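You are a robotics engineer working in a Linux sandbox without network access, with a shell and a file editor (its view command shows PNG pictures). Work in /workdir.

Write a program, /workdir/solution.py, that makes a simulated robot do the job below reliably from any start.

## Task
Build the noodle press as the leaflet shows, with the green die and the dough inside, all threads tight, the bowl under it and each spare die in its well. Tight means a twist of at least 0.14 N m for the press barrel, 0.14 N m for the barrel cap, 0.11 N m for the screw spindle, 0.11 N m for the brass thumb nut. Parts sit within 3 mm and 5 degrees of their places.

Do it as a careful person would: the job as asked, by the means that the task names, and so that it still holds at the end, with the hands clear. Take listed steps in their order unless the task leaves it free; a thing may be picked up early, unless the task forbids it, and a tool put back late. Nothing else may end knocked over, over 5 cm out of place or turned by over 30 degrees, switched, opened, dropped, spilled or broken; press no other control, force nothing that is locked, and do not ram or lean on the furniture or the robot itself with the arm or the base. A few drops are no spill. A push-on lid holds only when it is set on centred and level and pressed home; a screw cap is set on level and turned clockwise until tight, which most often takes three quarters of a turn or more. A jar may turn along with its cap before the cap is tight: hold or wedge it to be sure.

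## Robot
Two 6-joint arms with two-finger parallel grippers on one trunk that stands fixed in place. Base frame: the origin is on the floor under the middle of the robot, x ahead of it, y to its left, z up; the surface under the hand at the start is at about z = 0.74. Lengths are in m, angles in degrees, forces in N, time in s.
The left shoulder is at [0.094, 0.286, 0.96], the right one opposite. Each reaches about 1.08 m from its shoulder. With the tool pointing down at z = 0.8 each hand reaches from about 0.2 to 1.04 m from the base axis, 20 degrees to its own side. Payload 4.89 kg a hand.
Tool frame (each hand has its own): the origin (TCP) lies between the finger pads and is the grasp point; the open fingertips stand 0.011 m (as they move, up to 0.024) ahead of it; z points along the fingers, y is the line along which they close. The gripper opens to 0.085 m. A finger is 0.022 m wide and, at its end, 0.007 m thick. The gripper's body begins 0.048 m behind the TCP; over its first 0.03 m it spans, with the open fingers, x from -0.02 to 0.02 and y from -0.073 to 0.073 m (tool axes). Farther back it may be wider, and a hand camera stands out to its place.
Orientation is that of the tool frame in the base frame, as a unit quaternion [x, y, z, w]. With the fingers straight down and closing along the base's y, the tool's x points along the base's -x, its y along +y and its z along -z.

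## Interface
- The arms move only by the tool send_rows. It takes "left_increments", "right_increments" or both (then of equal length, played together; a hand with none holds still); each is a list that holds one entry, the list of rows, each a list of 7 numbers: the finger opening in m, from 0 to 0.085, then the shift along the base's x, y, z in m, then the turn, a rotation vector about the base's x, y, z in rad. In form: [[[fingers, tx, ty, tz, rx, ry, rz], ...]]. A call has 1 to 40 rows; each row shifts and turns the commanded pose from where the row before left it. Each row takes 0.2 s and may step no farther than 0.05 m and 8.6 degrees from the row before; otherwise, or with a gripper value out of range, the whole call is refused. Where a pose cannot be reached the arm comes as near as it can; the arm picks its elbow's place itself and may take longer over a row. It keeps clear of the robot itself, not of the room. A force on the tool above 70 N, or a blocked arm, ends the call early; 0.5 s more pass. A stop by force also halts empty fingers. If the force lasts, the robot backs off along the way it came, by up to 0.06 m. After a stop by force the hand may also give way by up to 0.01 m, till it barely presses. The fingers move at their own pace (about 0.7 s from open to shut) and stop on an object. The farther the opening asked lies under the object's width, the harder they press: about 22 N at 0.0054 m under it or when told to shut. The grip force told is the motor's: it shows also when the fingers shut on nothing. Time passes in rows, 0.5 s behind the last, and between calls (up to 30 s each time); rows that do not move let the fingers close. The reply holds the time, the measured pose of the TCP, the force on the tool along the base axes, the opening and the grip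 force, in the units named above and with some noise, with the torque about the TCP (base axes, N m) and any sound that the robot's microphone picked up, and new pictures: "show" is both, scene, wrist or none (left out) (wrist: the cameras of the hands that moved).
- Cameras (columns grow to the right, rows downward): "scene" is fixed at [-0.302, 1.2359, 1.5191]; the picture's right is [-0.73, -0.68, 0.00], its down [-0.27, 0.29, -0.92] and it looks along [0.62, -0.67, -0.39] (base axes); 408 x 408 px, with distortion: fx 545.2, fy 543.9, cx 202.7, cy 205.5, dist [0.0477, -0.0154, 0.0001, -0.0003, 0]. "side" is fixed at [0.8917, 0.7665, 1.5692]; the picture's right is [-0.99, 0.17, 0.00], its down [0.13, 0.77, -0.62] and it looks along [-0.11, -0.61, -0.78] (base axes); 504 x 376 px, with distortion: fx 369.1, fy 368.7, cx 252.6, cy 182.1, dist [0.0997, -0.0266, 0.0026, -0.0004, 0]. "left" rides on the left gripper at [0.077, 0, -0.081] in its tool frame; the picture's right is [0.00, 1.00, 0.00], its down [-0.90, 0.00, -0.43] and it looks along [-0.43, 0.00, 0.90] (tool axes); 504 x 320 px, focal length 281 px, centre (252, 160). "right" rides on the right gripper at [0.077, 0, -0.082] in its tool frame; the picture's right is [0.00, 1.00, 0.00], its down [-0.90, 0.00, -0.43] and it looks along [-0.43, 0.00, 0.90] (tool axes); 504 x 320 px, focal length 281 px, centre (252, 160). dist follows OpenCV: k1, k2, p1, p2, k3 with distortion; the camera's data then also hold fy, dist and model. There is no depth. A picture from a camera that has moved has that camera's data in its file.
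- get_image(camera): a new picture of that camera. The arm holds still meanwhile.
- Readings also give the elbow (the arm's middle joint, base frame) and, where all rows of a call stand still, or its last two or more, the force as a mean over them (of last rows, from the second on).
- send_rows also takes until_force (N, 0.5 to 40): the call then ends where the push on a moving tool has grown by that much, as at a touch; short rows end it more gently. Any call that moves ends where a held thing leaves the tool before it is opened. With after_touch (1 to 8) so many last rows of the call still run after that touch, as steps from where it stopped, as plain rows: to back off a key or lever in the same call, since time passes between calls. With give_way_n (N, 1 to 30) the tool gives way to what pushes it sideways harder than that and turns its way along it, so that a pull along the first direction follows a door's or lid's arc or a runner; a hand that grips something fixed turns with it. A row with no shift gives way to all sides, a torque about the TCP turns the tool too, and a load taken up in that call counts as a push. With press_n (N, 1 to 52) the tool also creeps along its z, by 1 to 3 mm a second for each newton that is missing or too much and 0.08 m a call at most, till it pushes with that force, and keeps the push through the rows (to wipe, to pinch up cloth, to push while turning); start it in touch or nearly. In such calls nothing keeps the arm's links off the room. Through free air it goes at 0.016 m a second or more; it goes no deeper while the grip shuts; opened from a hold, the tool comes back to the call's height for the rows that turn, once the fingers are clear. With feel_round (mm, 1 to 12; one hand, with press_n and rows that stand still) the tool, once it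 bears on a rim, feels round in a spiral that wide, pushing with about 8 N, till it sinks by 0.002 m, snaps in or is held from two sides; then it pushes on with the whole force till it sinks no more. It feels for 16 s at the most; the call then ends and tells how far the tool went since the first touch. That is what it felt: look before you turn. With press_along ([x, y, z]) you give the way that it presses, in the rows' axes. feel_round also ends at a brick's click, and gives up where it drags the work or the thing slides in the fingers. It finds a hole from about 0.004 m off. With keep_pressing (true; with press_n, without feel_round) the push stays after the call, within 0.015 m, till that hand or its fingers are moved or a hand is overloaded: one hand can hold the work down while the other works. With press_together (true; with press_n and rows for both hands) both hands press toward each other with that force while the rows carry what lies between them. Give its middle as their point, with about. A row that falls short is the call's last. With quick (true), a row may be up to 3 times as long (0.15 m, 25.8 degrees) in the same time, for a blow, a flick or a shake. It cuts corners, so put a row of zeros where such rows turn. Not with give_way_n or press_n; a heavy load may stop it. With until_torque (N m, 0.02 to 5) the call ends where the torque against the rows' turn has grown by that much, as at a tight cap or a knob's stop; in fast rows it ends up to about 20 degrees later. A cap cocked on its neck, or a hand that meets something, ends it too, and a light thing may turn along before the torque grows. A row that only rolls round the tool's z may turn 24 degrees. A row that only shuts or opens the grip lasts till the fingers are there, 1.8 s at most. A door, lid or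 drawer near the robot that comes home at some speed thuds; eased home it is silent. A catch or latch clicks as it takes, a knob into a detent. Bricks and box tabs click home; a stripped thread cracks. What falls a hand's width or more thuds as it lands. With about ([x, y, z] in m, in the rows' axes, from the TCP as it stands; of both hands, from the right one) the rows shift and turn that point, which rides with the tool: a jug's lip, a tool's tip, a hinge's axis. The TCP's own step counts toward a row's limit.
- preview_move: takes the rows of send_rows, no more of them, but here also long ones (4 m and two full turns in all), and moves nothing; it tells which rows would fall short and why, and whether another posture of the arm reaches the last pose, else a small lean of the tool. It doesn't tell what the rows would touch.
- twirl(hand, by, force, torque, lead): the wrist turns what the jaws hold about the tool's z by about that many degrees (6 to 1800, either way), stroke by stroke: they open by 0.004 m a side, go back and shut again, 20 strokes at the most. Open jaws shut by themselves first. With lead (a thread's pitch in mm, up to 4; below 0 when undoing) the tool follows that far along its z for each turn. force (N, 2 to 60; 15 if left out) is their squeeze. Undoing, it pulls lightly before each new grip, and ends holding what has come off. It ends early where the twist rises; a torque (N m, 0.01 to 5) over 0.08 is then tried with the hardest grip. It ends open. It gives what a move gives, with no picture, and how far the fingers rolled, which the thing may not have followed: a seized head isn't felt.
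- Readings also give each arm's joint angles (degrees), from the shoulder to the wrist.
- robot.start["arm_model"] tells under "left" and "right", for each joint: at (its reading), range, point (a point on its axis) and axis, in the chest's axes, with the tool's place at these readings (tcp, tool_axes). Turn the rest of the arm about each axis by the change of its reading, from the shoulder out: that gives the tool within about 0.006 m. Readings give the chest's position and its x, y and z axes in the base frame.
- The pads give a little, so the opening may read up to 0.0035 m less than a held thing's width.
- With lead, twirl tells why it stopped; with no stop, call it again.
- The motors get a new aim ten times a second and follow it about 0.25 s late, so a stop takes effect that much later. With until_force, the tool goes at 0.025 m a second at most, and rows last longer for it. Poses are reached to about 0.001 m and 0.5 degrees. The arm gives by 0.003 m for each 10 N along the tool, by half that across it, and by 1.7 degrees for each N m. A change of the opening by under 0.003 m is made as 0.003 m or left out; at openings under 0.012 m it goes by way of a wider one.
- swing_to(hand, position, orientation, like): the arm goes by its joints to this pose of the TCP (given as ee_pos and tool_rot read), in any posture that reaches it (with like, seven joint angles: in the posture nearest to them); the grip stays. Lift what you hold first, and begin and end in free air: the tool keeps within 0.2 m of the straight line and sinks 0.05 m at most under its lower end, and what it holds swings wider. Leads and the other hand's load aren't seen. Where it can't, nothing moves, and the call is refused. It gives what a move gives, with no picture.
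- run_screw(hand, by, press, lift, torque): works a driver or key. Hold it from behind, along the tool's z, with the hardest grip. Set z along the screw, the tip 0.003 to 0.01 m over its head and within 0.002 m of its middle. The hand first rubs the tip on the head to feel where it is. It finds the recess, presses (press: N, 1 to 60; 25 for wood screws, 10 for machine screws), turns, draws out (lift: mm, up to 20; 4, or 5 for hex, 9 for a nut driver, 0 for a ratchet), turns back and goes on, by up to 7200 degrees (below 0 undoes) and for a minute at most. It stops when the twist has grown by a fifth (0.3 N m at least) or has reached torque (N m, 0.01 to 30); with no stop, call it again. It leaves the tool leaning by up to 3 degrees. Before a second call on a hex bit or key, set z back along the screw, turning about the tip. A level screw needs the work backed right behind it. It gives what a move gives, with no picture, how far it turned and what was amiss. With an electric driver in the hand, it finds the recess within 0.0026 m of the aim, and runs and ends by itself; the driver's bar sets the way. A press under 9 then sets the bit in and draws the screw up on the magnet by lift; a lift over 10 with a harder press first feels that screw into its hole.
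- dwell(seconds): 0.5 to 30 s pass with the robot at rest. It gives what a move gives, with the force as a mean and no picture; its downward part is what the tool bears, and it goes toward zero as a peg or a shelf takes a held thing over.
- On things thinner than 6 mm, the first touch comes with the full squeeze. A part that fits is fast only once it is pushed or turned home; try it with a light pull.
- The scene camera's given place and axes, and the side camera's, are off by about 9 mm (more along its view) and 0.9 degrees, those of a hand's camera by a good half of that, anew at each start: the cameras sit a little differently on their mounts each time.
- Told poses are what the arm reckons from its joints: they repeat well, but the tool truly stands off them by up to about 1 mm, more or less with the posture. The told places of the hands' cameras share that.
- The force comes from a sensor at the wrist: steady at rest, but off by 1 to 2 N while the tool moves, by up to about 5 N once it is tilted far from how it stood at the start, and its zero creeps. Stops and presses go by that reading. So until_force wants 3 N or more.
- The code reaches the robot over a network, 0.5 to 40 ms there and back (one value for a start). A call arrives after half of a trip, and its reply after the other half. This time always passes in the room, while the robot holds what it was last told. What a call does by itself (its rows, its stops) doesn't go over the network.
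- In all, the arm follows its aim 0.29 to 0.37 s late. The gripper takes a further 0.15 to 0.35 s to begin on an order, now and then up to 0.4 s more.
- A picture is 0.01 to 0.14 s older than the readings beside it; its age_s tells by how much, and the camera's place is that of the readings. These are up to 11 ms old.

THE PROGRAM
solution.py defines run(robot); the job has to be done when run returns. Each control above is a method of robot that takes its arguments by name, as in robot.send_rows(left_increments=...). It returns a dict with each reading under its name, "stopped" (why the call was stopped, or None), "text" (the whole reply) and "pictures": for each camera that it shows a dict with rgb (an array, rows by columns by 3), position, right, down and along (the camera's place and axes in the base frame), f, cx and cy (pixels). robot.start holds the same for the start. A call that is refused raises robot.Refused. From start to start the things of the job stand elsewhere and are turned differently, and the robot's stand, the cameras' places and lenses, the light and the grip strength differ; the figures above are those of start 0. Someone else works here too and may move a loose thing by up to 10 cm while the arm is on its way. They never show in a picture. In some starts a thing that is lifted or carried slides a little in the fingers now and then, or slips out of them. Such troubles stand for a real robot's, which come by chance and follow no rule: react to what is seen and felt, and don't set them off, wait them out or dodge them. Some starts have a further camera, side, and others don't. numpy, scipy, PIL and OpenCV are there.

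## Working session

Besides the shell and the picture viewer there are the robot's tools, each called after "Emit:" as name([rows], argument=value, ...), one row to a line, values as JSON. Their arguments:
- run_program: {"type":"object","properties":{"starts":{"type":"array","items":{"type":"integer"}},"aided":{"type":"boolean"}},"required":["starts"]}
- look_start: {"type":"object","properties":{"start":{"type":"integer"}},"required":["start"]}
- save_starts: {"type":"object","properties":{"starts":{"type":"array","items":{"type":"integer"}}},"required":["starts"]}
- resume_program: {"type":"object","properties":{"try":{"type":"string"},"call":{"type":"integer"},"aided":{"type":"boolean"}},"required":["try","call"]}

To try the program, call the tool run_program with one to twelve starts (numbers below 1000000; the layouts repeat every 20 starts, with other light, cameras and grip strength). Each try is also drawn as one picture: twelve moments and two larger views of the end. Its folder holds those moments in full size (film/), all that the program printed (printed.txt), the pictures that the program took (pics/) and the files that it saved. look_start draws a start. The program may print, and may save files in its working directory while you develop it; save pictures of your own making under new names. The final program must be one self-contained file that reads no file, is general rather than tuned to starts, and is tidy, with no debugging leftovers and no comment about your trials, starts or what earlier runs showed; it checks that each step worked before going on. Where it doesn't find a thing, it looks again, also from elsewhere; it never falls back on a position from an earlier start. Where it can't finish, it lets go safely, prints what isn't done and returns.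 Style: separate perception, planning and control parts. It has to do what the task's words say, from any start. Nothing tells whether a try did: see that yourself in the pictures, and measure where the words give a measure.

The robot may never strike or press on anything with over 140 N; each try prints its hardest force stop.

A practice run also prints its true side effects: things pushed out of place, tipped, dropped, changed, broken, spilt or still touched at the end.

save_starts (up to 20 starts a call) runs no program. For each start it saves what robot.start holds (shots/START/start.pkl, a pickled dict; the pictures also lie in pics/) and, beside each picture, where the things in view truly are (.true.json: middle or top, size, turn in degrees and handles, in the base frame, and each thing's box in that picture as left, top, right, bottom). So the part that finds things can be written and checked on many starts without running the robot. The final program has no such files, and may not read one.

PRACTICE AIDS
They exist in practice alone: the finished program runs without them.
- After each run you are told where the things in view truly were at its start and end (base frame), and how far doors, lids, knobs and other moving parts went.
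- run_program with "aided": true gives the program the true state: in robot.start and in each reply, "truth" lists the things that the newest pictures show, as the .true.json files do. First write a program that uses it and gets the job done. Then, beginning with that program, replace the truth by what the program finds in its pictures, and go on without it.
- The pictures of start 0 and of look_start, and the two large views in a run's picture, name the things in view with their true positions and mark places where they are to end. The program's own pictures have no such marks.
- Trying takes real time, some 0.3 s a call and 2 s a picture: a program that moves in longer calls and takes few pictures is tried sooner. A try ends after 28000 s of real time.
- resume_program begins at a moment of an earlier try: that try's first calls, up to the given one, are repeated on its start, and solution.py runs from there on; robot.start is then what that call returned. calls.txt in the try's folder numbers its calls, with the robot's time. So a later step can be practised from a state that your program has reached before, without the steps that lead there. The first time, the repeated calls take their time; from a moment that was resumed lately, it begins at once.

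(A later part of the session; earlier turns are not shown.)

View /workdir/runs/056_start258/film.png

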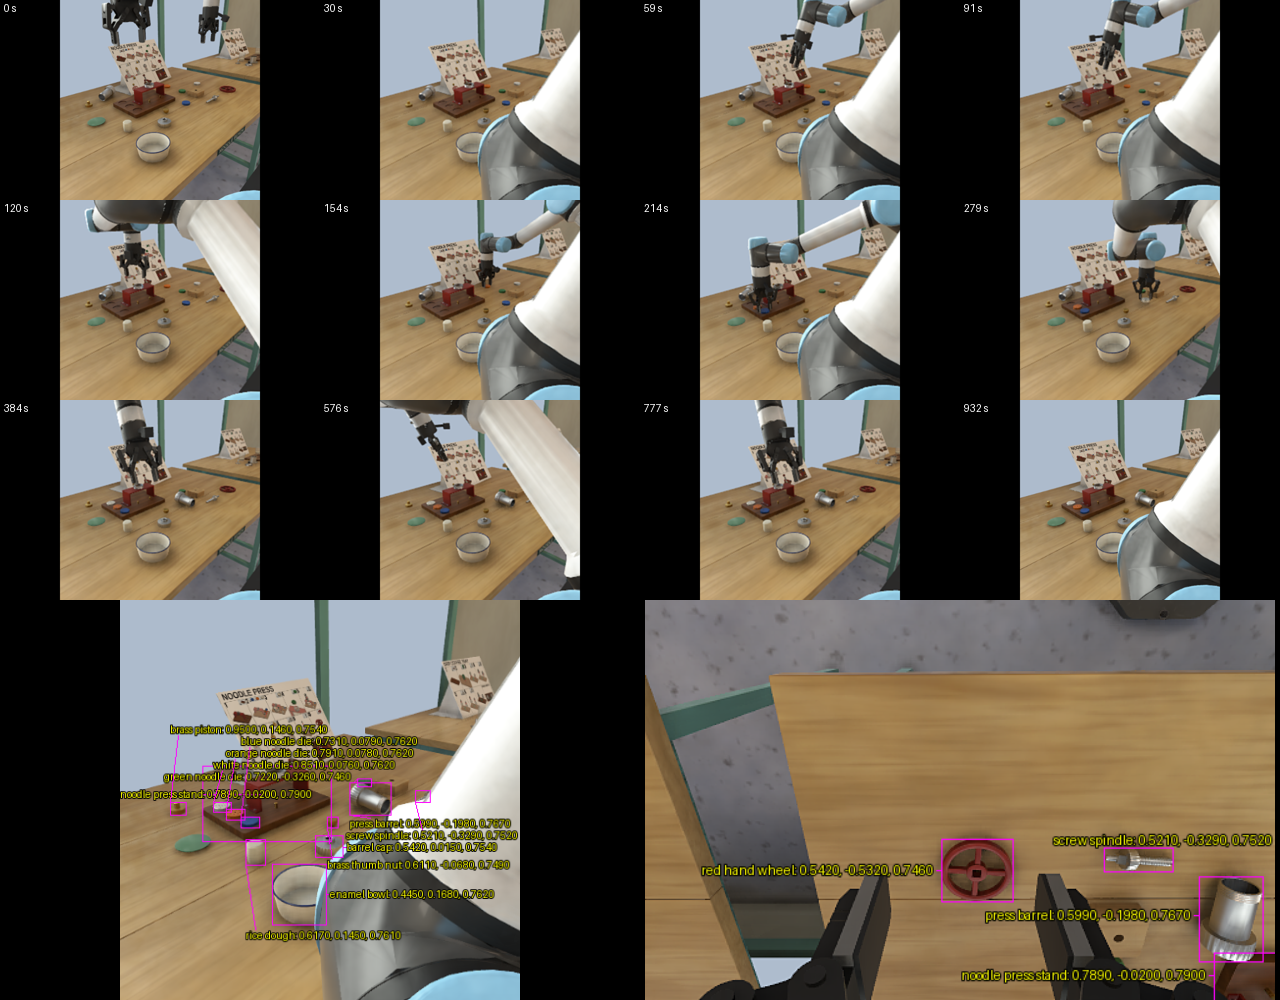

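```bash
cd /workdir; ls; cat /tmp/t3.py; wc -l src/*.py
```

```text
build.py
dev
pics
runs
shots
solution.py
src
start0
tools
view
exec(open('/workdir/tools/layouts.py').read())
exec(open('/workdir/tools/rec.py').read().split('\n',1)[1])
R=records('/workdir/runs/056_start258'); r=R[-1]; s=scene_of(r); s.top=next(x['top'] for x in R if x['top'] is not None)
P=Planner(s,[Workspace(k,KIN[k],s) for k in KIN])
print({t.name:(p[:2,3],round(bearing(p[:3,0]))) for t,p in s.places.items()})
step=STEPS[3]
for b in step.berths:
    print('admits',P.admits(b,BOWL),b.poses(s)[0][:3,3],[[bool(P.stance(sp,BOWL,g,b.poses(s))) *1 for g in grips_of(BOWL)] for sp in P.spaces])
print('top',P.reaches_top(s.places[STAND],4*MM))
    14 src/00_header.py
   107 src/10_geometry.py
   171 src/20_shapes.py
   141 src/25_catalogue.py
   153 src/30_view.py
   230 src/35_fit.py
   225 src/40_search.py
    58 src/50_kinematics.py
   178 src/55_room.py
   241 src/60_plan.py
    69 src/65_leaflet.py
   214 src/70_arm.py
   232 src/75_lookout.py
   185 src/80_fitter.py
   149 src/85_fitting.py
    64 src/90_job.py
  2431 total
```

```bash
cd /workdir; cat src/60_plan.py
```

```text
# ----------------------------------------------------------------------------
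# Planning: how to take a thing and by which legs to bring it to its berth
# ----------------------------------------------------------------------------
PUSH_OPENING = 0.06


@dataclass(eq=False)
class Grip:
    tool: np.ndarray        # the tool's pose in the thing's frame
    width: float
    ajar: float             # the opening with which the fingers come and go
    cost: float = 0.0


def grip_at(tips, axes, width, cost=0.0, slack=12 * MM):
    """The grip that brings the middle between the fingertips' ends to the point tips."""
    return Grip(pose(np.array(tips) - fingertip_reach(width) * axes[:, 2], axes), width, width + slack, cost)


@lru_cache(maxsize=None)
def grips_of(thing):
    """The ways to hold a thing, the best first. The first is the one from straight above."""
    if thing is STAND:
        return [grip_at(np.array([18, 0, 76]) * MM, turn('y', lean) @ tool_axes(yaw), 60 * MM, lean / 30)
                for lean in (0, 15, 30) for yaw in (0, 180)]
    if thing is BOWL:
        return [grip_at((0, -52 * MM, 28 * MM), turn('x', 9.5) @ turn('y', lean) @ tool_axes(yaw), thing.width,
                        abs(lean) / 30, slack=16 * MM) for lean in (0, 15, -15, 30, -30) for yaw in (0, 180)]
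    grips = [grip_at(thing.tips * UP, tool_axes(45 if thing is WHEEL else 0), thing.width, slack=11 * MM)]
    leans = (15, 28, 42, 52, 65, 90, 115, 132, 142)
    for (width, height), lean, depth in itertools.product(thing.waists, leans, (10, 6, 3)):
        for axes in (tool_axes(0, lean), tool_axes(0, -lean)):
            cost = 0.5 + min(lean, 52) / 50 + lean / 400 + (10 - depth) / 8
            grips.append(grip_at((height * UP + depth * axes[:, 2]) * MM, axes, width * MM, cost))
    return sorted(grips, key=lambda grip: grip.cost)


@dataclass(eq=False)
class Berth:
    """A place to which a thing can be brought, with its way there from free air."""
    way: list               # poses in the support's frame
    support: Thing = None   # what it rests on, if not the table
    from_above: bool = False

    def poses(self, scene):
        return [scene.places[self.support] @ place for place in self.way] if self.support else self.way


@dataclass
class Stance:
    """One arm's hold on a thing at one place. The spin turns the hold about the thing's axis."""
    space: Workspace
    grip: Grip
    spin: float
    cost: float

    def tool(self, place, in_hand=None):
        return place @ pose(rotation=turn('z', self.spin)) @ (self.grip.tool if in_hand is None else inverse(in_hand))


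@dataclass
class Leg:
    pick: Stance
    berth: Berth


def table_berth(place):
    return Berth([raised(place, 0.025), place])


HOLDER_BERTH = Berth([pose(40 * MM * UP), pose(HOLDER_FLOOR * UP)], HOLDER)


class Planner:
    """Chooses arm and grip for a thing and, where no single leg will do, a place to put it down in between."""
    STEEPEST_LEAN = 68

    def __init__(self, scene, spaces):
        self.scene, self.spaces = scene, spaces

    def stance(self, space, thing, grip, way, in_hand=None, now=None):
        """The best spin for a hand that holds the thing all along a way and lets go at its end, or None."""
        spins = np.arange(0, 360, thing.period or 15)
        holds = np.array([Stance(space, grip, spin, 0).tool(np.eye(4), in_hand) for spin in spins])
        tools = way[-1] @ holds
        beyond = pose(2 * MM * unit((way[-1][:3, 3] - space.kinematics.base) * [1, 1, 0]))
        phases = ([(place @ holds, grip.width) for place in reversed(way)]
                  + [(tools @ pose(-distance * UP), grip.ajar) for distance in (0, 0.01, 0.022)])
        fit = -tools[:, 2, 2] > np.cos(np.radians(self.STEEPEST_LEAN))
        costs = (np.abs(space.kinematics.solve(tools)[1]) / 150) ** 4 + 1.5 * (1 + tools[:, 2, 2])
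        if now is not None:
            costs += 0.3 * (np.linalg.norm(tools[:, :3, :3] - now[:3, :3], axis=(1, 2)) > 0.18)
        for poses, _ in phases:
            if fit.any():
                fit &= space.reached(poses) & space.reached(beyond @ poses)
        for poses, opening in phases:
            if fit.any():
                gaps = space.gaps(poses[fit], opening, (thing,))
                costs[fit] += (np.clip(1 - gaps / 0.014, 0, 1) ** 3).sum(axis=1) / 25
                fit[fit] = gaps.min(axis=1) > 0.8 * MM
        for best in np.flatnonzero(fit)[costs[fit].argsort()]:
            if not self.in_own_way(thing, grip) and space.can_leave(tools[best], grip.ajar, thing, way[-1]):
                stretch = np.linalg.norm((tools[best, :3, 3] - space.kinematics.base)[:2])
                return Stance(space, grip, float(spins[best]), float(costs[best] + stretch))
        return None

    @staticmethod
    @lru_cache(maxsize=None)
    def in_own_way(thing, grip):
        """Whether the open hand would touch the very thing that it comes for."""
        points = hand_surface(round(grip.ajar, 3))[0]
        return min(thing.shape.distance(apply(backed(grip.tool, d), points)).min() for d in (0, 0.01, 0.02)) < 0

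    def picks(self, thing, place, grips):
        """For each grip and arm that can take the thing at this place, the stance."""
        for grip, space in itertools.product(grips, self.spaces):
            stance = self.stance(space, thing, grip, [raised(place, 0.02), place])
            if stance:
                yield stance

    def loose(self, but):
        return {other: place for other, place in self.scene.places.items()
                if other not in (but, STAND, *self.scene.mounted)}

    def admits(self, berth, thing):
        """Whether the thing passes all loose things on its way into the berth."""
        points = np.vstack([apply(place, thing.shape.filling[::5]) for place in berth.poses(self.scene)])
        return all(other.shape.distance(apply(inverse(place), points)).min() > 4 * MM
                   for other, place in self.loose(thing).items() if other is not berth.support)

    def best_leg(self, thing, picks, berths):
        best, least = None, np.inf
        berths = [berth for berth in berths if self.admits(berth, thing)]
        for (rank, berth), pick in itertools.product(enumerate(berths), picks):
            cost = pick.cost + pick.grip.cost + 0.4 * rank
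            if cost < least and (not berth.from_above or pick.grip is grips_of(thing)[0]):
                drop = self.stance(pick.space, thing, pick.grip, berth.poses(self.scene))
                if drop and cost + drop.cost < least:
                    best, least = Leg(pick, berth), cost + drop.cost
        return best

    def direct_leg(self, thing, place, berths):
        grips = grips_of(thing)[:1] if berths[0].from_above else grips_of(thing)
        return self.best_leg(thing, list(self.picks(thing, place, grips)), berths)

    def free_spots(self, thing, near):
        """Points of the table with room for the thing and a hand, apart from each other, the handiest first."""
        spots = lattice(np.arange(0.40, 0.84, 0.02), steps(0.46, 0.02), [self.scene.table])
        room = np.full(len(spots), 0.1)
        for other, place in self.scene.places.items():
            for height in (0.004, 0.015, 0.03) if other is not thing else ():
                room = np.minimum(room, other.shape.distance(apply(inverse(place), spots + height * UP)))
        cells = np.round((spots[:, :2] - MAP_CORNER) / MAP_CELL).astype(int)
        inland = cv2.distanceTransform(self.scene.top, cv2.DIST_L2, 3)[cells[:, 1], cells[:, 0]] * MAP_CELL
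        costs = np.linalg.norm(spots - near, axis=1) + np.abs(spots[:, 0] - 0.6) - 5 * room
        chosen = []
        for spot in (spots[i] for i in np.argsort(costs) if room[i] > thing.shape.radius + 0.015 and inland[i] > 0.1):
            if all(np.linalg.norm(spot - other) > 0.09 for other in chosen):
                chosen.append(spot)
        return chosen

    def upright_stops(self, thing, near):
        if thing is SPINDLE:
            return [HOLDER_BERTH] if HOLDER in self.scene.places else []
        yaws = (0, 30, 60) if thing.period else (0,)
        return [table_berth(pose(spot, turn('z', yaw))) for spot in self.free_spots(thing, near) for yaw in yaws]

    def lying_stops(self, thing, near):
        return [table_berth(shifted(resting_pose(thing, 'lying', yaw), spot))
                for spot in (self.free_spots(thing, near) if thing.lying else ()) for yaw in (180, 135, 225, 90, 270)]

    def next_leg(self, thing, berths):
        """The first leg of the shortest chain that ends in one of the berths, or None."""
        place = self.scene.places[thing]
        leg = self.direct_leg(thing, place, berths)
        if leg:
            return leg
        picks = sorted(self.picks(thing, place, grips_of(thing)), key=lambda pick: pick.cost + pick.grip.cost)
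        uprights = [stop for stop in self.upright_stops(thing, place[:3, 3])
                    if self.direct_leg(thing, stop.poses(self.scene)[-1], berths)]
        for stop in uprights:
            leg = self.best_leg(thing, picks, [stop])
            if leg:
                return leg
        for stop in self.lying_stops(thing, place[:3, 3]) if uprights else ():
            leg = self.best_leg(thing, picks, [stop])
            if leg and self.direct_leg(thing, stop.way[-1], uprights[:2]):
                return leg
        return None

    def clearing(self, thing, berths):
        """The part that most crowds a thing or its way in, with stops well away from both; or None."""
        places = [self.scene.places[thing], berths[0].poses(self.scene)[0]]
        middles = np.array([thing.middle(place) for place in places])
        gaps = {other: other.shape.distance(apply(inverse(place), middles)).min()
                for other, place in self.loose(thing).items() if other.width}
        if not gaps or min(gaps.values()) > thing.shape.radius + 0.06:
            return None
        other = min(gaps, key=gaps.get)
        near = self.scene.places[other][:3, 3]
        stops = self.lying_stops(other, near) if other in LIE_AT_FIRST else self.upright_stops(other, near)
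        return other, [stop for stop in stops if min(level_distance(stop.way[-1], place) for place in places) > 0.16]

    def stop_for(self, space, load, grip, near):
        """A berth in which a thing that is in hand can be put down as it was found, or None."""
        uprights, lyings = self.upright_stops(load.thing, near), self.lying_stops(load.thing, near)
        stops = [stop for stop in (uprights + lyings if load.origin[2, 2] > 0.5 else lyings + uprights)
                 if self.stance(space, load.thing, grip, stop.poses(self.scene), load.in_hand)]
        return stops[3 * load.refusals % len(stops)] if stops else None

    def reaches_top(self, stand, spare):
        """Whether a hand gets over the finished press, with that much to spare, if the stand is at this place."""
        top = apply(stand, np.array([*COLLAR_AT, 313]) * MM)
        return any(arm.reaches(pose(top + spare * unit((top - arm.base) * [1, 1, 0]), tool_axes(arm.outward(top))))
                   for arm in (space.kinematics for space in self.spaces))

    def nearer_stand(self):
        """Where the stand is too far away: the shortest free slide that brings it into reach, as a berth."""
        place = self.scene.places[STAND]
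        slides = itertools.product(np.arange(0.01, 0.11, 0.01), (180, 150, 210, 125, 235))
        for distance, way in () if self.reaches_top(place, 4 * MM) else slides:
            berth = Berth([shifted(place, part * distance * heading(way)) for part in (0.5, 1)])
            if self.reaches_top(berth.way[-1], 0.012) and self.direct_leg(STAND, place, [berth]):
                return berth
        return None

    def bowl_push(self, spaces):
        """An arm and its tool poses for pushing the bowl against the pins with both fingers, or None."""
        start = apply(inverse(self.scene.places[STAND]), self.scene.places[BOWL][:3, 3])[1] / MM - 10
        leans = sorted(itertools.product(steps(24, 6), repeat=2), key=lambda pair: np.abs(pair).sum())
        for (first, last), space, yaw in itertools.product(leans, spaces, (90, 270)):
            tools = []
            for y, lean in np.linspace((start, first), (3, last), int((3 - start) / 1.5) + 1):
                axes = turn('x', lean) @ tool_axes(yaw)
                touch = self.scene.on_stand((COLLAR_AT[0], y - 56), 63)
                tools.append(touch @ backed(pose(rotation=axes), fingertip_reach(PUSH_OPENING) - 15 * MM))
            if space.room([raised(tools[0], 0.03), *tools[::3], tools[-1]], PUSH_OPENING, (BOWL,)) > 1.5 * MM:
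                return space, tools
        return None
```

```bash
cd /workdir; cat src/65_leaflet.py
```

```text
# ----------------------------------------------------------------------------
# Planning: the leaflet's steps. Heights are those of a part's foot over the table, in millimetres
# ----------------------------------------------------------------------------
@dataclass
class Step:
    thing: Thing
    fitting: str            # how the part goes home
    at: tuple               # where on the stand
    entry: float            # from here it comes straight down
    touch: float            # here it first bears on the press, or is let go
    home: float
    pitch: float = 0.0
    fill: float = 0.15      # the least share of its outline that the part's colours fill when it is home

    def spot(self, height, y=0.0, yaw=0.0):
        return pose(np.array([self.at[0], self.at[1] + y, height]) * MM, turn('z', yaw))

    def place(self, scene):
        return scene.places[STAND] @ self.spot(self.home)

    def is_near_home(self, scene):
        """Whether the part is over its place or, if it slides in, on the board in line with it."""
        if self.thing not in scene.places or is_tilted(scene.places[self.thing]):
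            return False
        x, y, z = (inverse(self.place(scene)) @ scene.places[self.thing])[:3, 3] / MM
        if self.fitting == 'slide':
            return abs(x) < 12 and -70 < y < 5 and abs(z) < 10
        return np.hypot(x, y) < 6 and -5 < z < self.entry - self.home + 5

    def vantage(self, scene):
        """The point to look at, the distance and the slant for seeing the part in its place."""
        distance, slant = (0.24, 0) if self.fitting == 'feed' else (0.19, 20)
        return self.thing.middle(self.place(scene)), distance, slant

    @property
    def leeway(self):
        """How the part can be off its place after it has been fitted."""
        if self.touch == self.home:
            return Leeway(0.02 if self.fitting == 'slide' else 5 * MM)
        return Leeway(1 * MM, self.thing.period / 2, lift=0.012)

    def accepts(self, home, place):
        too_high = max(4.5, (self.touch - self.home) / 2) * MM
        return level_distance(home, place) < 2.6 * MM and abs(place[2, 3] - home[2, 3]) < too_high

    @cached_property
    def berths(self):
        if self.fitting == 'slide':
            return [Berth([self.spot(self.entry + 30, -93), self.spot(self.entry, -93), self.spot(self.entry, stop),
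                           self.spot(self.home, stop)], STAND) for stop in (-25, -35, -45, -55)]
        lowest = self.touch if self.fitting == 'feed' else self.home
        yaw = -{'key': KEY_TURN, 'screw': START_TURN}.get(self.fitting, 0)
        return [Berth([self.spot(self.entry), self.spot(lowest, yaw=yaw)], STAND, from_above=True)]


START_TURN = 90             # the most that a part is turned before its thread holds
KEY_TURN = 110              # the most that the wheel is turned to find its square
STEPS = [*(Step(die, 'set', WELLS_AT[die.name], 34, 16, 16) for die in SPARE_DIES),
         Step(BOWL, 'slide', COLLAR_AT, 27, 20, 20),
         Step(GREEN_DIE, 'set', COLLAR_AT, 114, 97, 97),
         Step(BARREL, 'screw', COLLAR_AT, 124, 98.3, 89, pitch=3),
         Step(DOUGH, 'feed', COLLAR_AT, 194, 158, 109, fill=0.92),
         Step(PISTON, 'feed', COLLAR_AT, 194, 166.6, 151),
         Step(CAP, 'screw', COLLAR_AT, 194, 178.4, 169, pitch=3),
         Step(SPINDLE, 'screw', COLLAR_AT, 207, 192.8, 181, pitch=4),
         Step(WHEEL, 'key', COLLAR_AT, 279, 257, 247.7),
         Step(NUT, 'screw', COLLAR_AT, 278, 267.8, 260, pitch=1.3)]
```

```bash
cd /workdir; cat src/80_fitter.py src/85_fitting.py src/90_job.py
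```

```text
# ----------------------------------------------------------------------------
# Control: taking parts, carrying them and putting them down
# ----------------------------------------------------------------------------
class Carrier:
    def __init__(self, arms, scene, planner, lookout):
        self.arms, self.scene, self.planner, self.lookout = arms, scene, planner, lookout

    def approach(self, thing, berths):
        """Hovers over the thing until it is seen where the plan has it. Returns the leg, or None if there is none."""
        for _ in range(5):
            self.lookout.find_lost(thing, *[HOLDER] * (thing is SPINDLE))
            leg, expected = self.planner.next_leg(thing, berths), self.scene.places[thing]
            if leg is None:
                return None
            arm = self.arms.use(leg.pick.space)
            arm.jaws = leg.pick.grip.ajar
            arm.travel(arm.space.hover(leg.pick.tool(expected), arm.jaws))
            self.lookout.look(arm, thing)
            if not self.scene.lost and level_distance(expected, self.scene.places[thing]) < 3.5 * MM:
                return leg
        raise Mishap(f'the {thing.name} is not where it seems to be')

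    def reach_for(self, thing, leg):
        """Brings the open fingers from their hover to the thing. Returns the tool's pose for the grip."""
        arm, tool = self.arms.out, leg.pick.tool(self.scene.places[thing])
        arm.glide(backed(tool, min(0.03, np.linalg.norm(arm.aim[:3, 3] - tool[:3, 3]))), within=1 * MM)
        if arm.feel_toward(tool, force=5.0, stride=4 * MM):
            raise self.miss(thing, f'the fingers met something on their way to the {thing.name}')
        return tool

    def miss(self, thing, reason):
        """Draws back from a thing that is not as it was seen, so that it is looked for anew. Returns the mishap."""
        self.draw_back()
        self.scene.lose(thing)
        return Mishap(reason)

    def grasp(self, thing, leg):
        """Grips the thing and pulls it up a little. Returns whether it came along."""
        arm, grip, place, tool = self.arms.out, leg.pick.grip, self.scene.places[thing], self.reach_for(thing, leg)
        in_hand = shifted(inverse(grip.tool), (inverse(arm.pose) @ tool)[:3, 3] * [1, 0, 1])
        if not arm.shut_on(thing, grip.width):
            arm.set_jaws(grip.ajar)
            raise self.miss(thing, f'the fingers missed the {thing.name}')
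        imprint = Imprint(self.lookout.picture(arm), thing, arm.pose @ in_hand)
        arm.load, arm.grip = Load(thing, in_hand, place, imprint), grip
        return arm.lifts(0.02)

    def take(self, thing, leg):
        if not self.grasp(thing, leg):
            self.let_go(self.arms.out.load.origin)
            raise Mishap(f'the {thing.name} is stuck')

    def check_hold(self, view, berth):
        """Compares the load with its imprint. One that has slid is fit only for being put down."""
        load = self.arms.out.load
        slide = load.imprint.slide(view)
        if slide is None and load.thing.soft:
            raise Mishap(f'the {load.thing.name} left the fingers')
        if not load.slid and (slide is None or slide >= (6 if load.thing.soft else 3)):
            load.slid = True
            if berth.support:
                raise Mishap(f'the {load.thing.name} slid in the fingers')

    def hover_over(self, berth):
        """Brings the load, by sight, to where the berth's way begins. Returns the tool's poses along that way."""
        arm = self.arms.out
        for _ in range(6):
            self.lookout.find_lost(berth.support or STAND)
            load, way = self.arms.use(arm.space).load, berth.poses(self.scene)
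            stance = self.planner.stance(arm.space, load.thing, arm.grip, way, load.in_hand, arm.aim)
            if stance is None or not self.planner.admits(berth, load.thing):
                raise Mishap(f'the {load.thing.name} cannot be brought in as it is held')
            goal = stance.tool(way[0], load.in_hand)
            if separation(goal, arm.aim) < 0.01:
                arm.glide(goal)
            else:
                arm.travel(goal)
            self.check_hold(self.lookout.look(arm, berth.support), berth)
            if not self.scene.lost:
                tools = [stance.tool(place, load.in_hand) for place in berth.poses(self.scene)]
                if separation(tools[0], goal) < 2.5 * MM:
                    arm.glide(tools[0], within=0.8 * MM)
                    return tools
        raise Mishap(f'the {arm.load.thing.name} could not be lined up')

    def let_go(self, place):
        """Opens the fingers, enters the part at this place and draws back."""
        arm = self.arms.out
        self.scene.put(arm.load.thing, place)
        arm.release(arm.grip.ajar)
        self.draw_back()

    def draw_back(self):
        arm = self.arms.out
        arm.glide(arm.space.hover(arm.aim, arm.jaws))

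    def put_down(self, berth):
        """Puts the load on the table or into the holder."""
        arm = self.arms.out
        arm.load.refusals += 1
        load, tool = arm.load, self.hover_over(berth)[-1]
        lowest = tool[2, 3] - (0.01 if load.slid else 0.0 if load.thing.soft else 3 * MM)
        arm.feel_toward(raised(tool, lowest - tool[2, 3]))
        if berth.support and arm.pose[2, 3] > tool[2, 3] + 0.015:
            arm.feel_round(5, 4)
            arm.feel_toward(raised(arm.aim, lowest - arm.aim[2, 3]))
        if arm.pose[2, 3] > tool[2, 3] + (0.015 if load.slid else 5 * MM) and (berth.support or load.refusals < 3):
            raise Mishap(f'the {load.thing.name} met something before it was down')
        self.let_go(shifted(berth.poses(self.scene)[-1], (arm.pose - tool)[:3, 3] * [1, 1, 0]))

    def make_room(self, thing, berths):
        """Takes away the part that most crowds the thing or its way in."""
        other, stops = self.planner.clearing(thing, berths) or (None, None)
        leg = stops and self.approach(other, stops)
        if not leg:
            self.scene.lose(other or thing)     # it may not be where it was last seen
            raise Mishap(f'there is no way to bring the {thing.name} to its place')
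        self.take(other, leg)
        self.put_down(leg.berth)

    def draw_stand_near(self):
        """Slides the stand by its bridge toward the robot, if the top of the press would be out of reach."""
        berth = self.planner.nearer_stand()
        leg = berth and self.approach(STAND, [berth])
        if leg and leg.berth is berth:
            arm, tool = self.arms.out, self.reach_for(STAND, leg)
            arm.set_jaws(0.0)
            arm.feel_toward(leg.pick.tool(berth.way[-1]), force=20.0, stride=2 * MM)
            arm.set_jaws(leg.pick.grip.ajar)
            self.scene.put(STAND, shifted(self.scene.places[STAND], (arm.pose - tool)[:3, 3] * [1, 1, 0]))
            self.draw_back()
            self.lookout.look(arm, STAND)

    def fetch(self, step):
        """Carries a part, by as many legs as it needs, to over its place. Returns the tool's poses on the way in."""
        for _ in range(6):
            leg = self.approach(step.thing, step.berths)
            if leg is None:
                self.make_room(step.thing, step.berths)
                continue
            self.take(step.thing, leg)
            if leg.berth in step.berths:
                return self.hover_over(leg.berth)
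            self.put_down(leg.berth)
        raise Mishap(f'the {step.thing.name} does not get to its place')

    def free_hands(self):
        """Puts down what a hand still holds. What is stuck where it is stays there."""
        for arm in self.arms.in_turn():
            if arm.load and arm.space.room([arm.aim], arm.opening, load=arm.load) < 8 * MM and not arm.lifts(0.02):
                self.lay_down()
            if arm.load:
                self.lookout.find_lost()
                self.arms.use(arm.space)
                stop = self.planner.stop_for(arm.space, arm.load, arm.grip, arm.pose[:3, 3])
                if stop is None:
                    raise Mishap(f'there is no place to put the {arm.load.thing.name} down')
                self.put_down(stop)

    def recover(self, mishap):
        """Notes a part that has left the fingers, doubts the stand after a collision, and gets the hand clear."""
        for arm in self.arms.both:
            if arm.load and not arm.holds():
                self.scene.put(arm.load.thing, arm.pose @ arm.load.in_hand)
                self.scene.lose(arm.load.thing, arm.load.origin[:3, 3])
                arm.release(arm.grip.ajar)
        if isinstance(mishap, Collision):
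            self.scene.doubt_stand()
        arm = self.arms.out
        room = arm.space.room([arm.aim], arm.opening, load=arm.load)
        if not arm.load and (isinstance(mishap, Collision) or room < 8 * MM):
            arm.feel_toward(arm.space.hover(arm.aim, arm.jaws), force=7.0, stride=5 * MM)
        if isinstance(mishap, Cornered) and room < 0.025:
            arm.feel_toward(raised(arm.aim, 0.02), force=5.0, stride=4 * MM)

    def lay_down(self):
        """Lowers what a hand still holds until it rests on whatever is under it, and lets go."""
        for arm in self.arms.in_turn():
            if arm.load:
                self.arms.out = arm
                lowest = apply(arm.pose, arm.load.surface())[:, 2].min()
                arm.feel_toward(raised(arm.aim, self.scene.table - lowest), stride=4 * MM)
                self.let_go(arm.pose @ arm.load.in_hand)


# ----------------------------------------------------------------------------
# Control: the ways in which a part goes home
# ----------------------------------------------------------------------------
class Fitter(Carrier):
    TORQUE = 0.26           # with room to spare over the twist that counts as tight

    def __init__(self, arms, scene, planner, lookout):
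        super().__init__(arms, scene, planner, lookout)
        self.fast = set()   # the parts that the hand has felt go home

    def fit(self, step):
        self.fast.discard(step.thing)
        self.draw_stand_near()
        getattr(self, step.fitting)(step)
        self.fast.add(step.thing)

    def foot(self):
        """The height of the load's foot over the table, in millimetres."""
        arm = self.arms.out
        return ((arm.pose @ arm.load.in_hand)[2, 3] - self.scene.table) / MM

    def lower_to(self, height, force=3.0):
        """Lowers the load until its foot is at that height or touches. Returns whether it touched."""
        arm = self.arms.out
        return arm.feel_toward(raised(arm.aim, (height - self.foot()) * MM), force)

    def set(self, step):
        """Sets a die into its recess."""
        self.fetch(step)
        if self.lower_to(step.home - 4) and self.foot() > step.home + 1.6:
            self.arms.out.feel_round(6, 4)
        if abs(self.foot() - step.home) > 2.6:
            raise Mishap(f'the {step.thing.name} does not go in')
        self.let_go(step.place(self.scene))

    def feed(self, step):
        """Lowers a part into the barrel as far as the fingers allow, sees that it is in, and lets it go."""
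        self.fetch(step)
        arm, aimed_at = self.arms.out, step.place(self.scene)
        if self.lower_to(step.touch) and not step.thing.soft:
            arm.feel_round(5, 3)
            self.lower_to(step.touch)
        self.lookout.look(arm, STAND)
        if (self.foot() > step.touch + 7 or STAND in self.scene.lost
                or level_distance(aimed_at, step.place(self.scene)) > 4 * MM):
            raise Mishap(f'the {step.thing.name} does not go in')
        self.let_go(step.place(self.scene))

    def key(self, step):
        """Lowers the wheel on to the square and turns it clockwise. It sinks as the corners come into line."""
        self.fetch(step)
        arm = self.arms.out
        self.lower_to(step.home - 3)
        if self.foot() > step.touch + 8:
            arm.feel_round(4, 3)
            self.lower_to(step.home - 3)
        for force in (4, 7, 7):
            arm.press(force)
        heights = [self.foot()]
        for _ in range(KEY_TURN // 5):
            sunk, stalled = max(step.touch, *heights) - self.foot(), self.foot() > min(heights[-2:]) - 0.2
            if sunk > 2.6 or (sunk > 1.2 and stalled) or abs(arm.felt[5]) > 0.12:
                if self.push_home(step):
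                    wheel = arm.pose @ arm.load.in_hand
                    return self.let_go(pose(step.place(self.scene)[:3, 3], turn('z', bearing(wheel[:3, 0]))))
                if abs(arm.felt[5]) > 0.12:
                    break
            heights.append(self.foot())
            arm.press(4, -5)
        raise Mishap('the wheel does not go on to its square')

    def push_home(self, step):
        """Pushes firmly and yields to the twist that the corners give. Returns whether the load is down."""
        arm = self.arms.out
        for force in (6, 9, 12, 12, 12, 12):
            if self.foot() > step.home + 2.5:
                arm.press(force, 2.5 * np.sign(arm.felt[5]) * (abs(arm.felt[5]) > 0.03))
        return self.foot() <= step.home + 2.5

    def screw(self, step):
        """Sets a part on its thread, unless it sits there already, and turns it until it is tight."""
        resumed = self.regrip(step)
        turned, stopped = 0 if resumed else self.start_thread(step), ''
        arm, needed = self.arms.out, (step.touch - step.home) / step.pitch * 360
        arm.press(3)
        arm.load, arm.grip = None, None
        self.scene.put(step.thing, step.place(self.scene))
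        while not stopped and turned < needed + 700:
            rolled, stopped = arm.twirl(np.clip(needed + 300 - turned, 360, 1800), step.pitch, self.TORQUE)
            turned += max(rolled, 60)
        self.draw_back()
        if not ('twist' in stopped and (resumed or turned > 0.7 * needed)):
            self.lookout.sees_home(step)
            raise Mishap(f'the {step.thing.name} did not come tight')

    def regrip(self, step):
        """Takes hold of a part that its thread holds already. Returns False if the part is elsewhere."""
        leg = step.is_near_home(self.scene) and self.approach(step.thing, step.berths)
        if not leg or leg.berth not in step.berths:
            return False
        if self.grasp(step.thing, leg):
            raise Mishap(f'the {step.thing.name} lay loose on its thread')
        return True

    def start_thread(self, step):
        """Sets a part on and turns it until it holds against a light pull. Returns how far it was turned."""
        self.fetch(step)
        arm = self.arms.out
        self.lower_to(step.touch - 4)
        if self.foot() > step.touch + 2.2:
            arm.feel_round(5, 3)
        for turned in range(30, START_TURN + 1, 30) if abs(self.foot() - step.touch) < 3.5 else ():
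            arm.press(4)
            arm.press(4, -30)
            if not arm.lifts(5 * MM, force=9.0):
                return turned
            self.lower_to(step.touch - 4)
        raise Mishap(f'the {step.thing.name} does not take its thread')

    def slide(self, step):
        """Brings the bowl in under the bridge, sets it down and pushes it against the pins."""
        if not step.is_near_home(self.scene):
            _, before, under, down = self.fetch(step)
            arm = self.arms.out
            if arm.feel_toward(before, 4.0, 4 * MM):
                raise Collision('the bowl met something before the stand')
            if arm.feel_toward(under, 4.0, 4 * MM):
                arm.glide(before)
                raise Collision('the bowl met something under the bridge')
            if not arm.feel_toward(raised(down, -5 * MM)):
                arm.glide(under)
                arm.glide(before)
                raise Collision('the bowl finds no board under it')
            self.let_go(pose([*(arm.pose @ arm.load.in_hand)[:2, 3], step.place(self.scene)[2, 3]]))
        push = self.planner.bowl_push([arm.space for arm in self.arms.in_turn()])
        if push is None:
            raise Mishap('there is no room to push the bowl home')
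        arm, tools = self.arms.use(push[0]), push[1]
        arm.jaws = PUSH_OPENING
        arm.travel(raised(tools[0], 0.03))
        if arm.feel_toward(tools[0], 5.0, 4 * MM):
            raise Mishap('the fingers met something behind the bowl')
        arm.probe(tools, 6.0)
        self.scene.put(BOWL, step.place(self.scene))
        reached = int(np.argmin([separation(tool, arm.aim) for tool in tools]))
        arm.follow(tools[max(reached - 6, 0):reached][::-1] or tools[:1])
        self.draw_back()


# ----------------------------------------------------------------------------
# The job: every step is done, checked, and tried anew if it went wrong
# ----------------------------------------------------------------------------
class Job:
    TABLE = 0.74
    ATTEMPTS = 12

    def __init__(self, robot):
        self.scene = Scene(self.TABLE)
        self.arms = Arms(robot, self.scene)
        self.lookout = Lookout(self.arms, self.scene)
        planner = Planner(self.scene, [arm.space for arm in self.arms.both])
        self.fitter = Fitter(self.arms, self.scene, planner, self.lookout)

    def build(self):
        """Follows the leaflet, then checks once more the parts that nothing holds in their places."""
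        self.insist(self.lookout.begin)
        for step in STEPS:
            self.insist(self.do, step)
        for step in STEPS:
            if step.thing in (*SPARE_DIES, BOWL):
                self.scene.mounted.remove(step.thing)
                self.insist(self.do, step)

    def insist(self, action, *arguments):
        """Tries until an action succeeds. Where it keeps failing, the stand may have been moved unnoticed."""
        for attempt in range(self.ATTEMPTS):
            try:
                self.fitter.free_hands()
                if attempt % 3 == 2:
                    self.scene.doubt_stand()
                return action(*arguments)
            except Mishap as mishap:
                print(f'Trouble: {mishap}')
                with contextlib.suppress(Mishap):
                    self.fitter.recover(mishap)
        raise Mishap('the trouble persists')

    def do(self, step):
        """Fits a part, unless it is in its place already. Only one inside the barrel is taken on sight alone."""
        self.lookout.find_lost(step.thing)
        settled = step.thing in self.fitter.fast or step.fitting == 'feed'
        if not (settled and step.is_near_home(self.scene) and self.lookout.sees_home(step)):
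            self.fitter.fit(step)
            if not self.lookout.sees_home(step):
                raise Mishap(f'the {step.thing.name} is not seen in its place')
        self.scene.mounted.append(step.thing)

    def finish(self):
        """Leaves both hands empty and clear of the press."""
        for action in (self.fitter.free_hands, self.fitter.lay_down, lambda: self.arms.park(self.arms.out)):
            with contextlib.suppress(Mishap):
                action()


def run(robot):
    job = Job(robot)
    try:
        job.build()
    except Exception as error:
        print(f'Giving up: {error}')
    job.finish()
    undone = [step.thing.name for step in STEPS if step.thing not in job.scene.mounted]
    print('Not done: ' + ', '.join(undone) if undone else 'The noodle press is built.')
```

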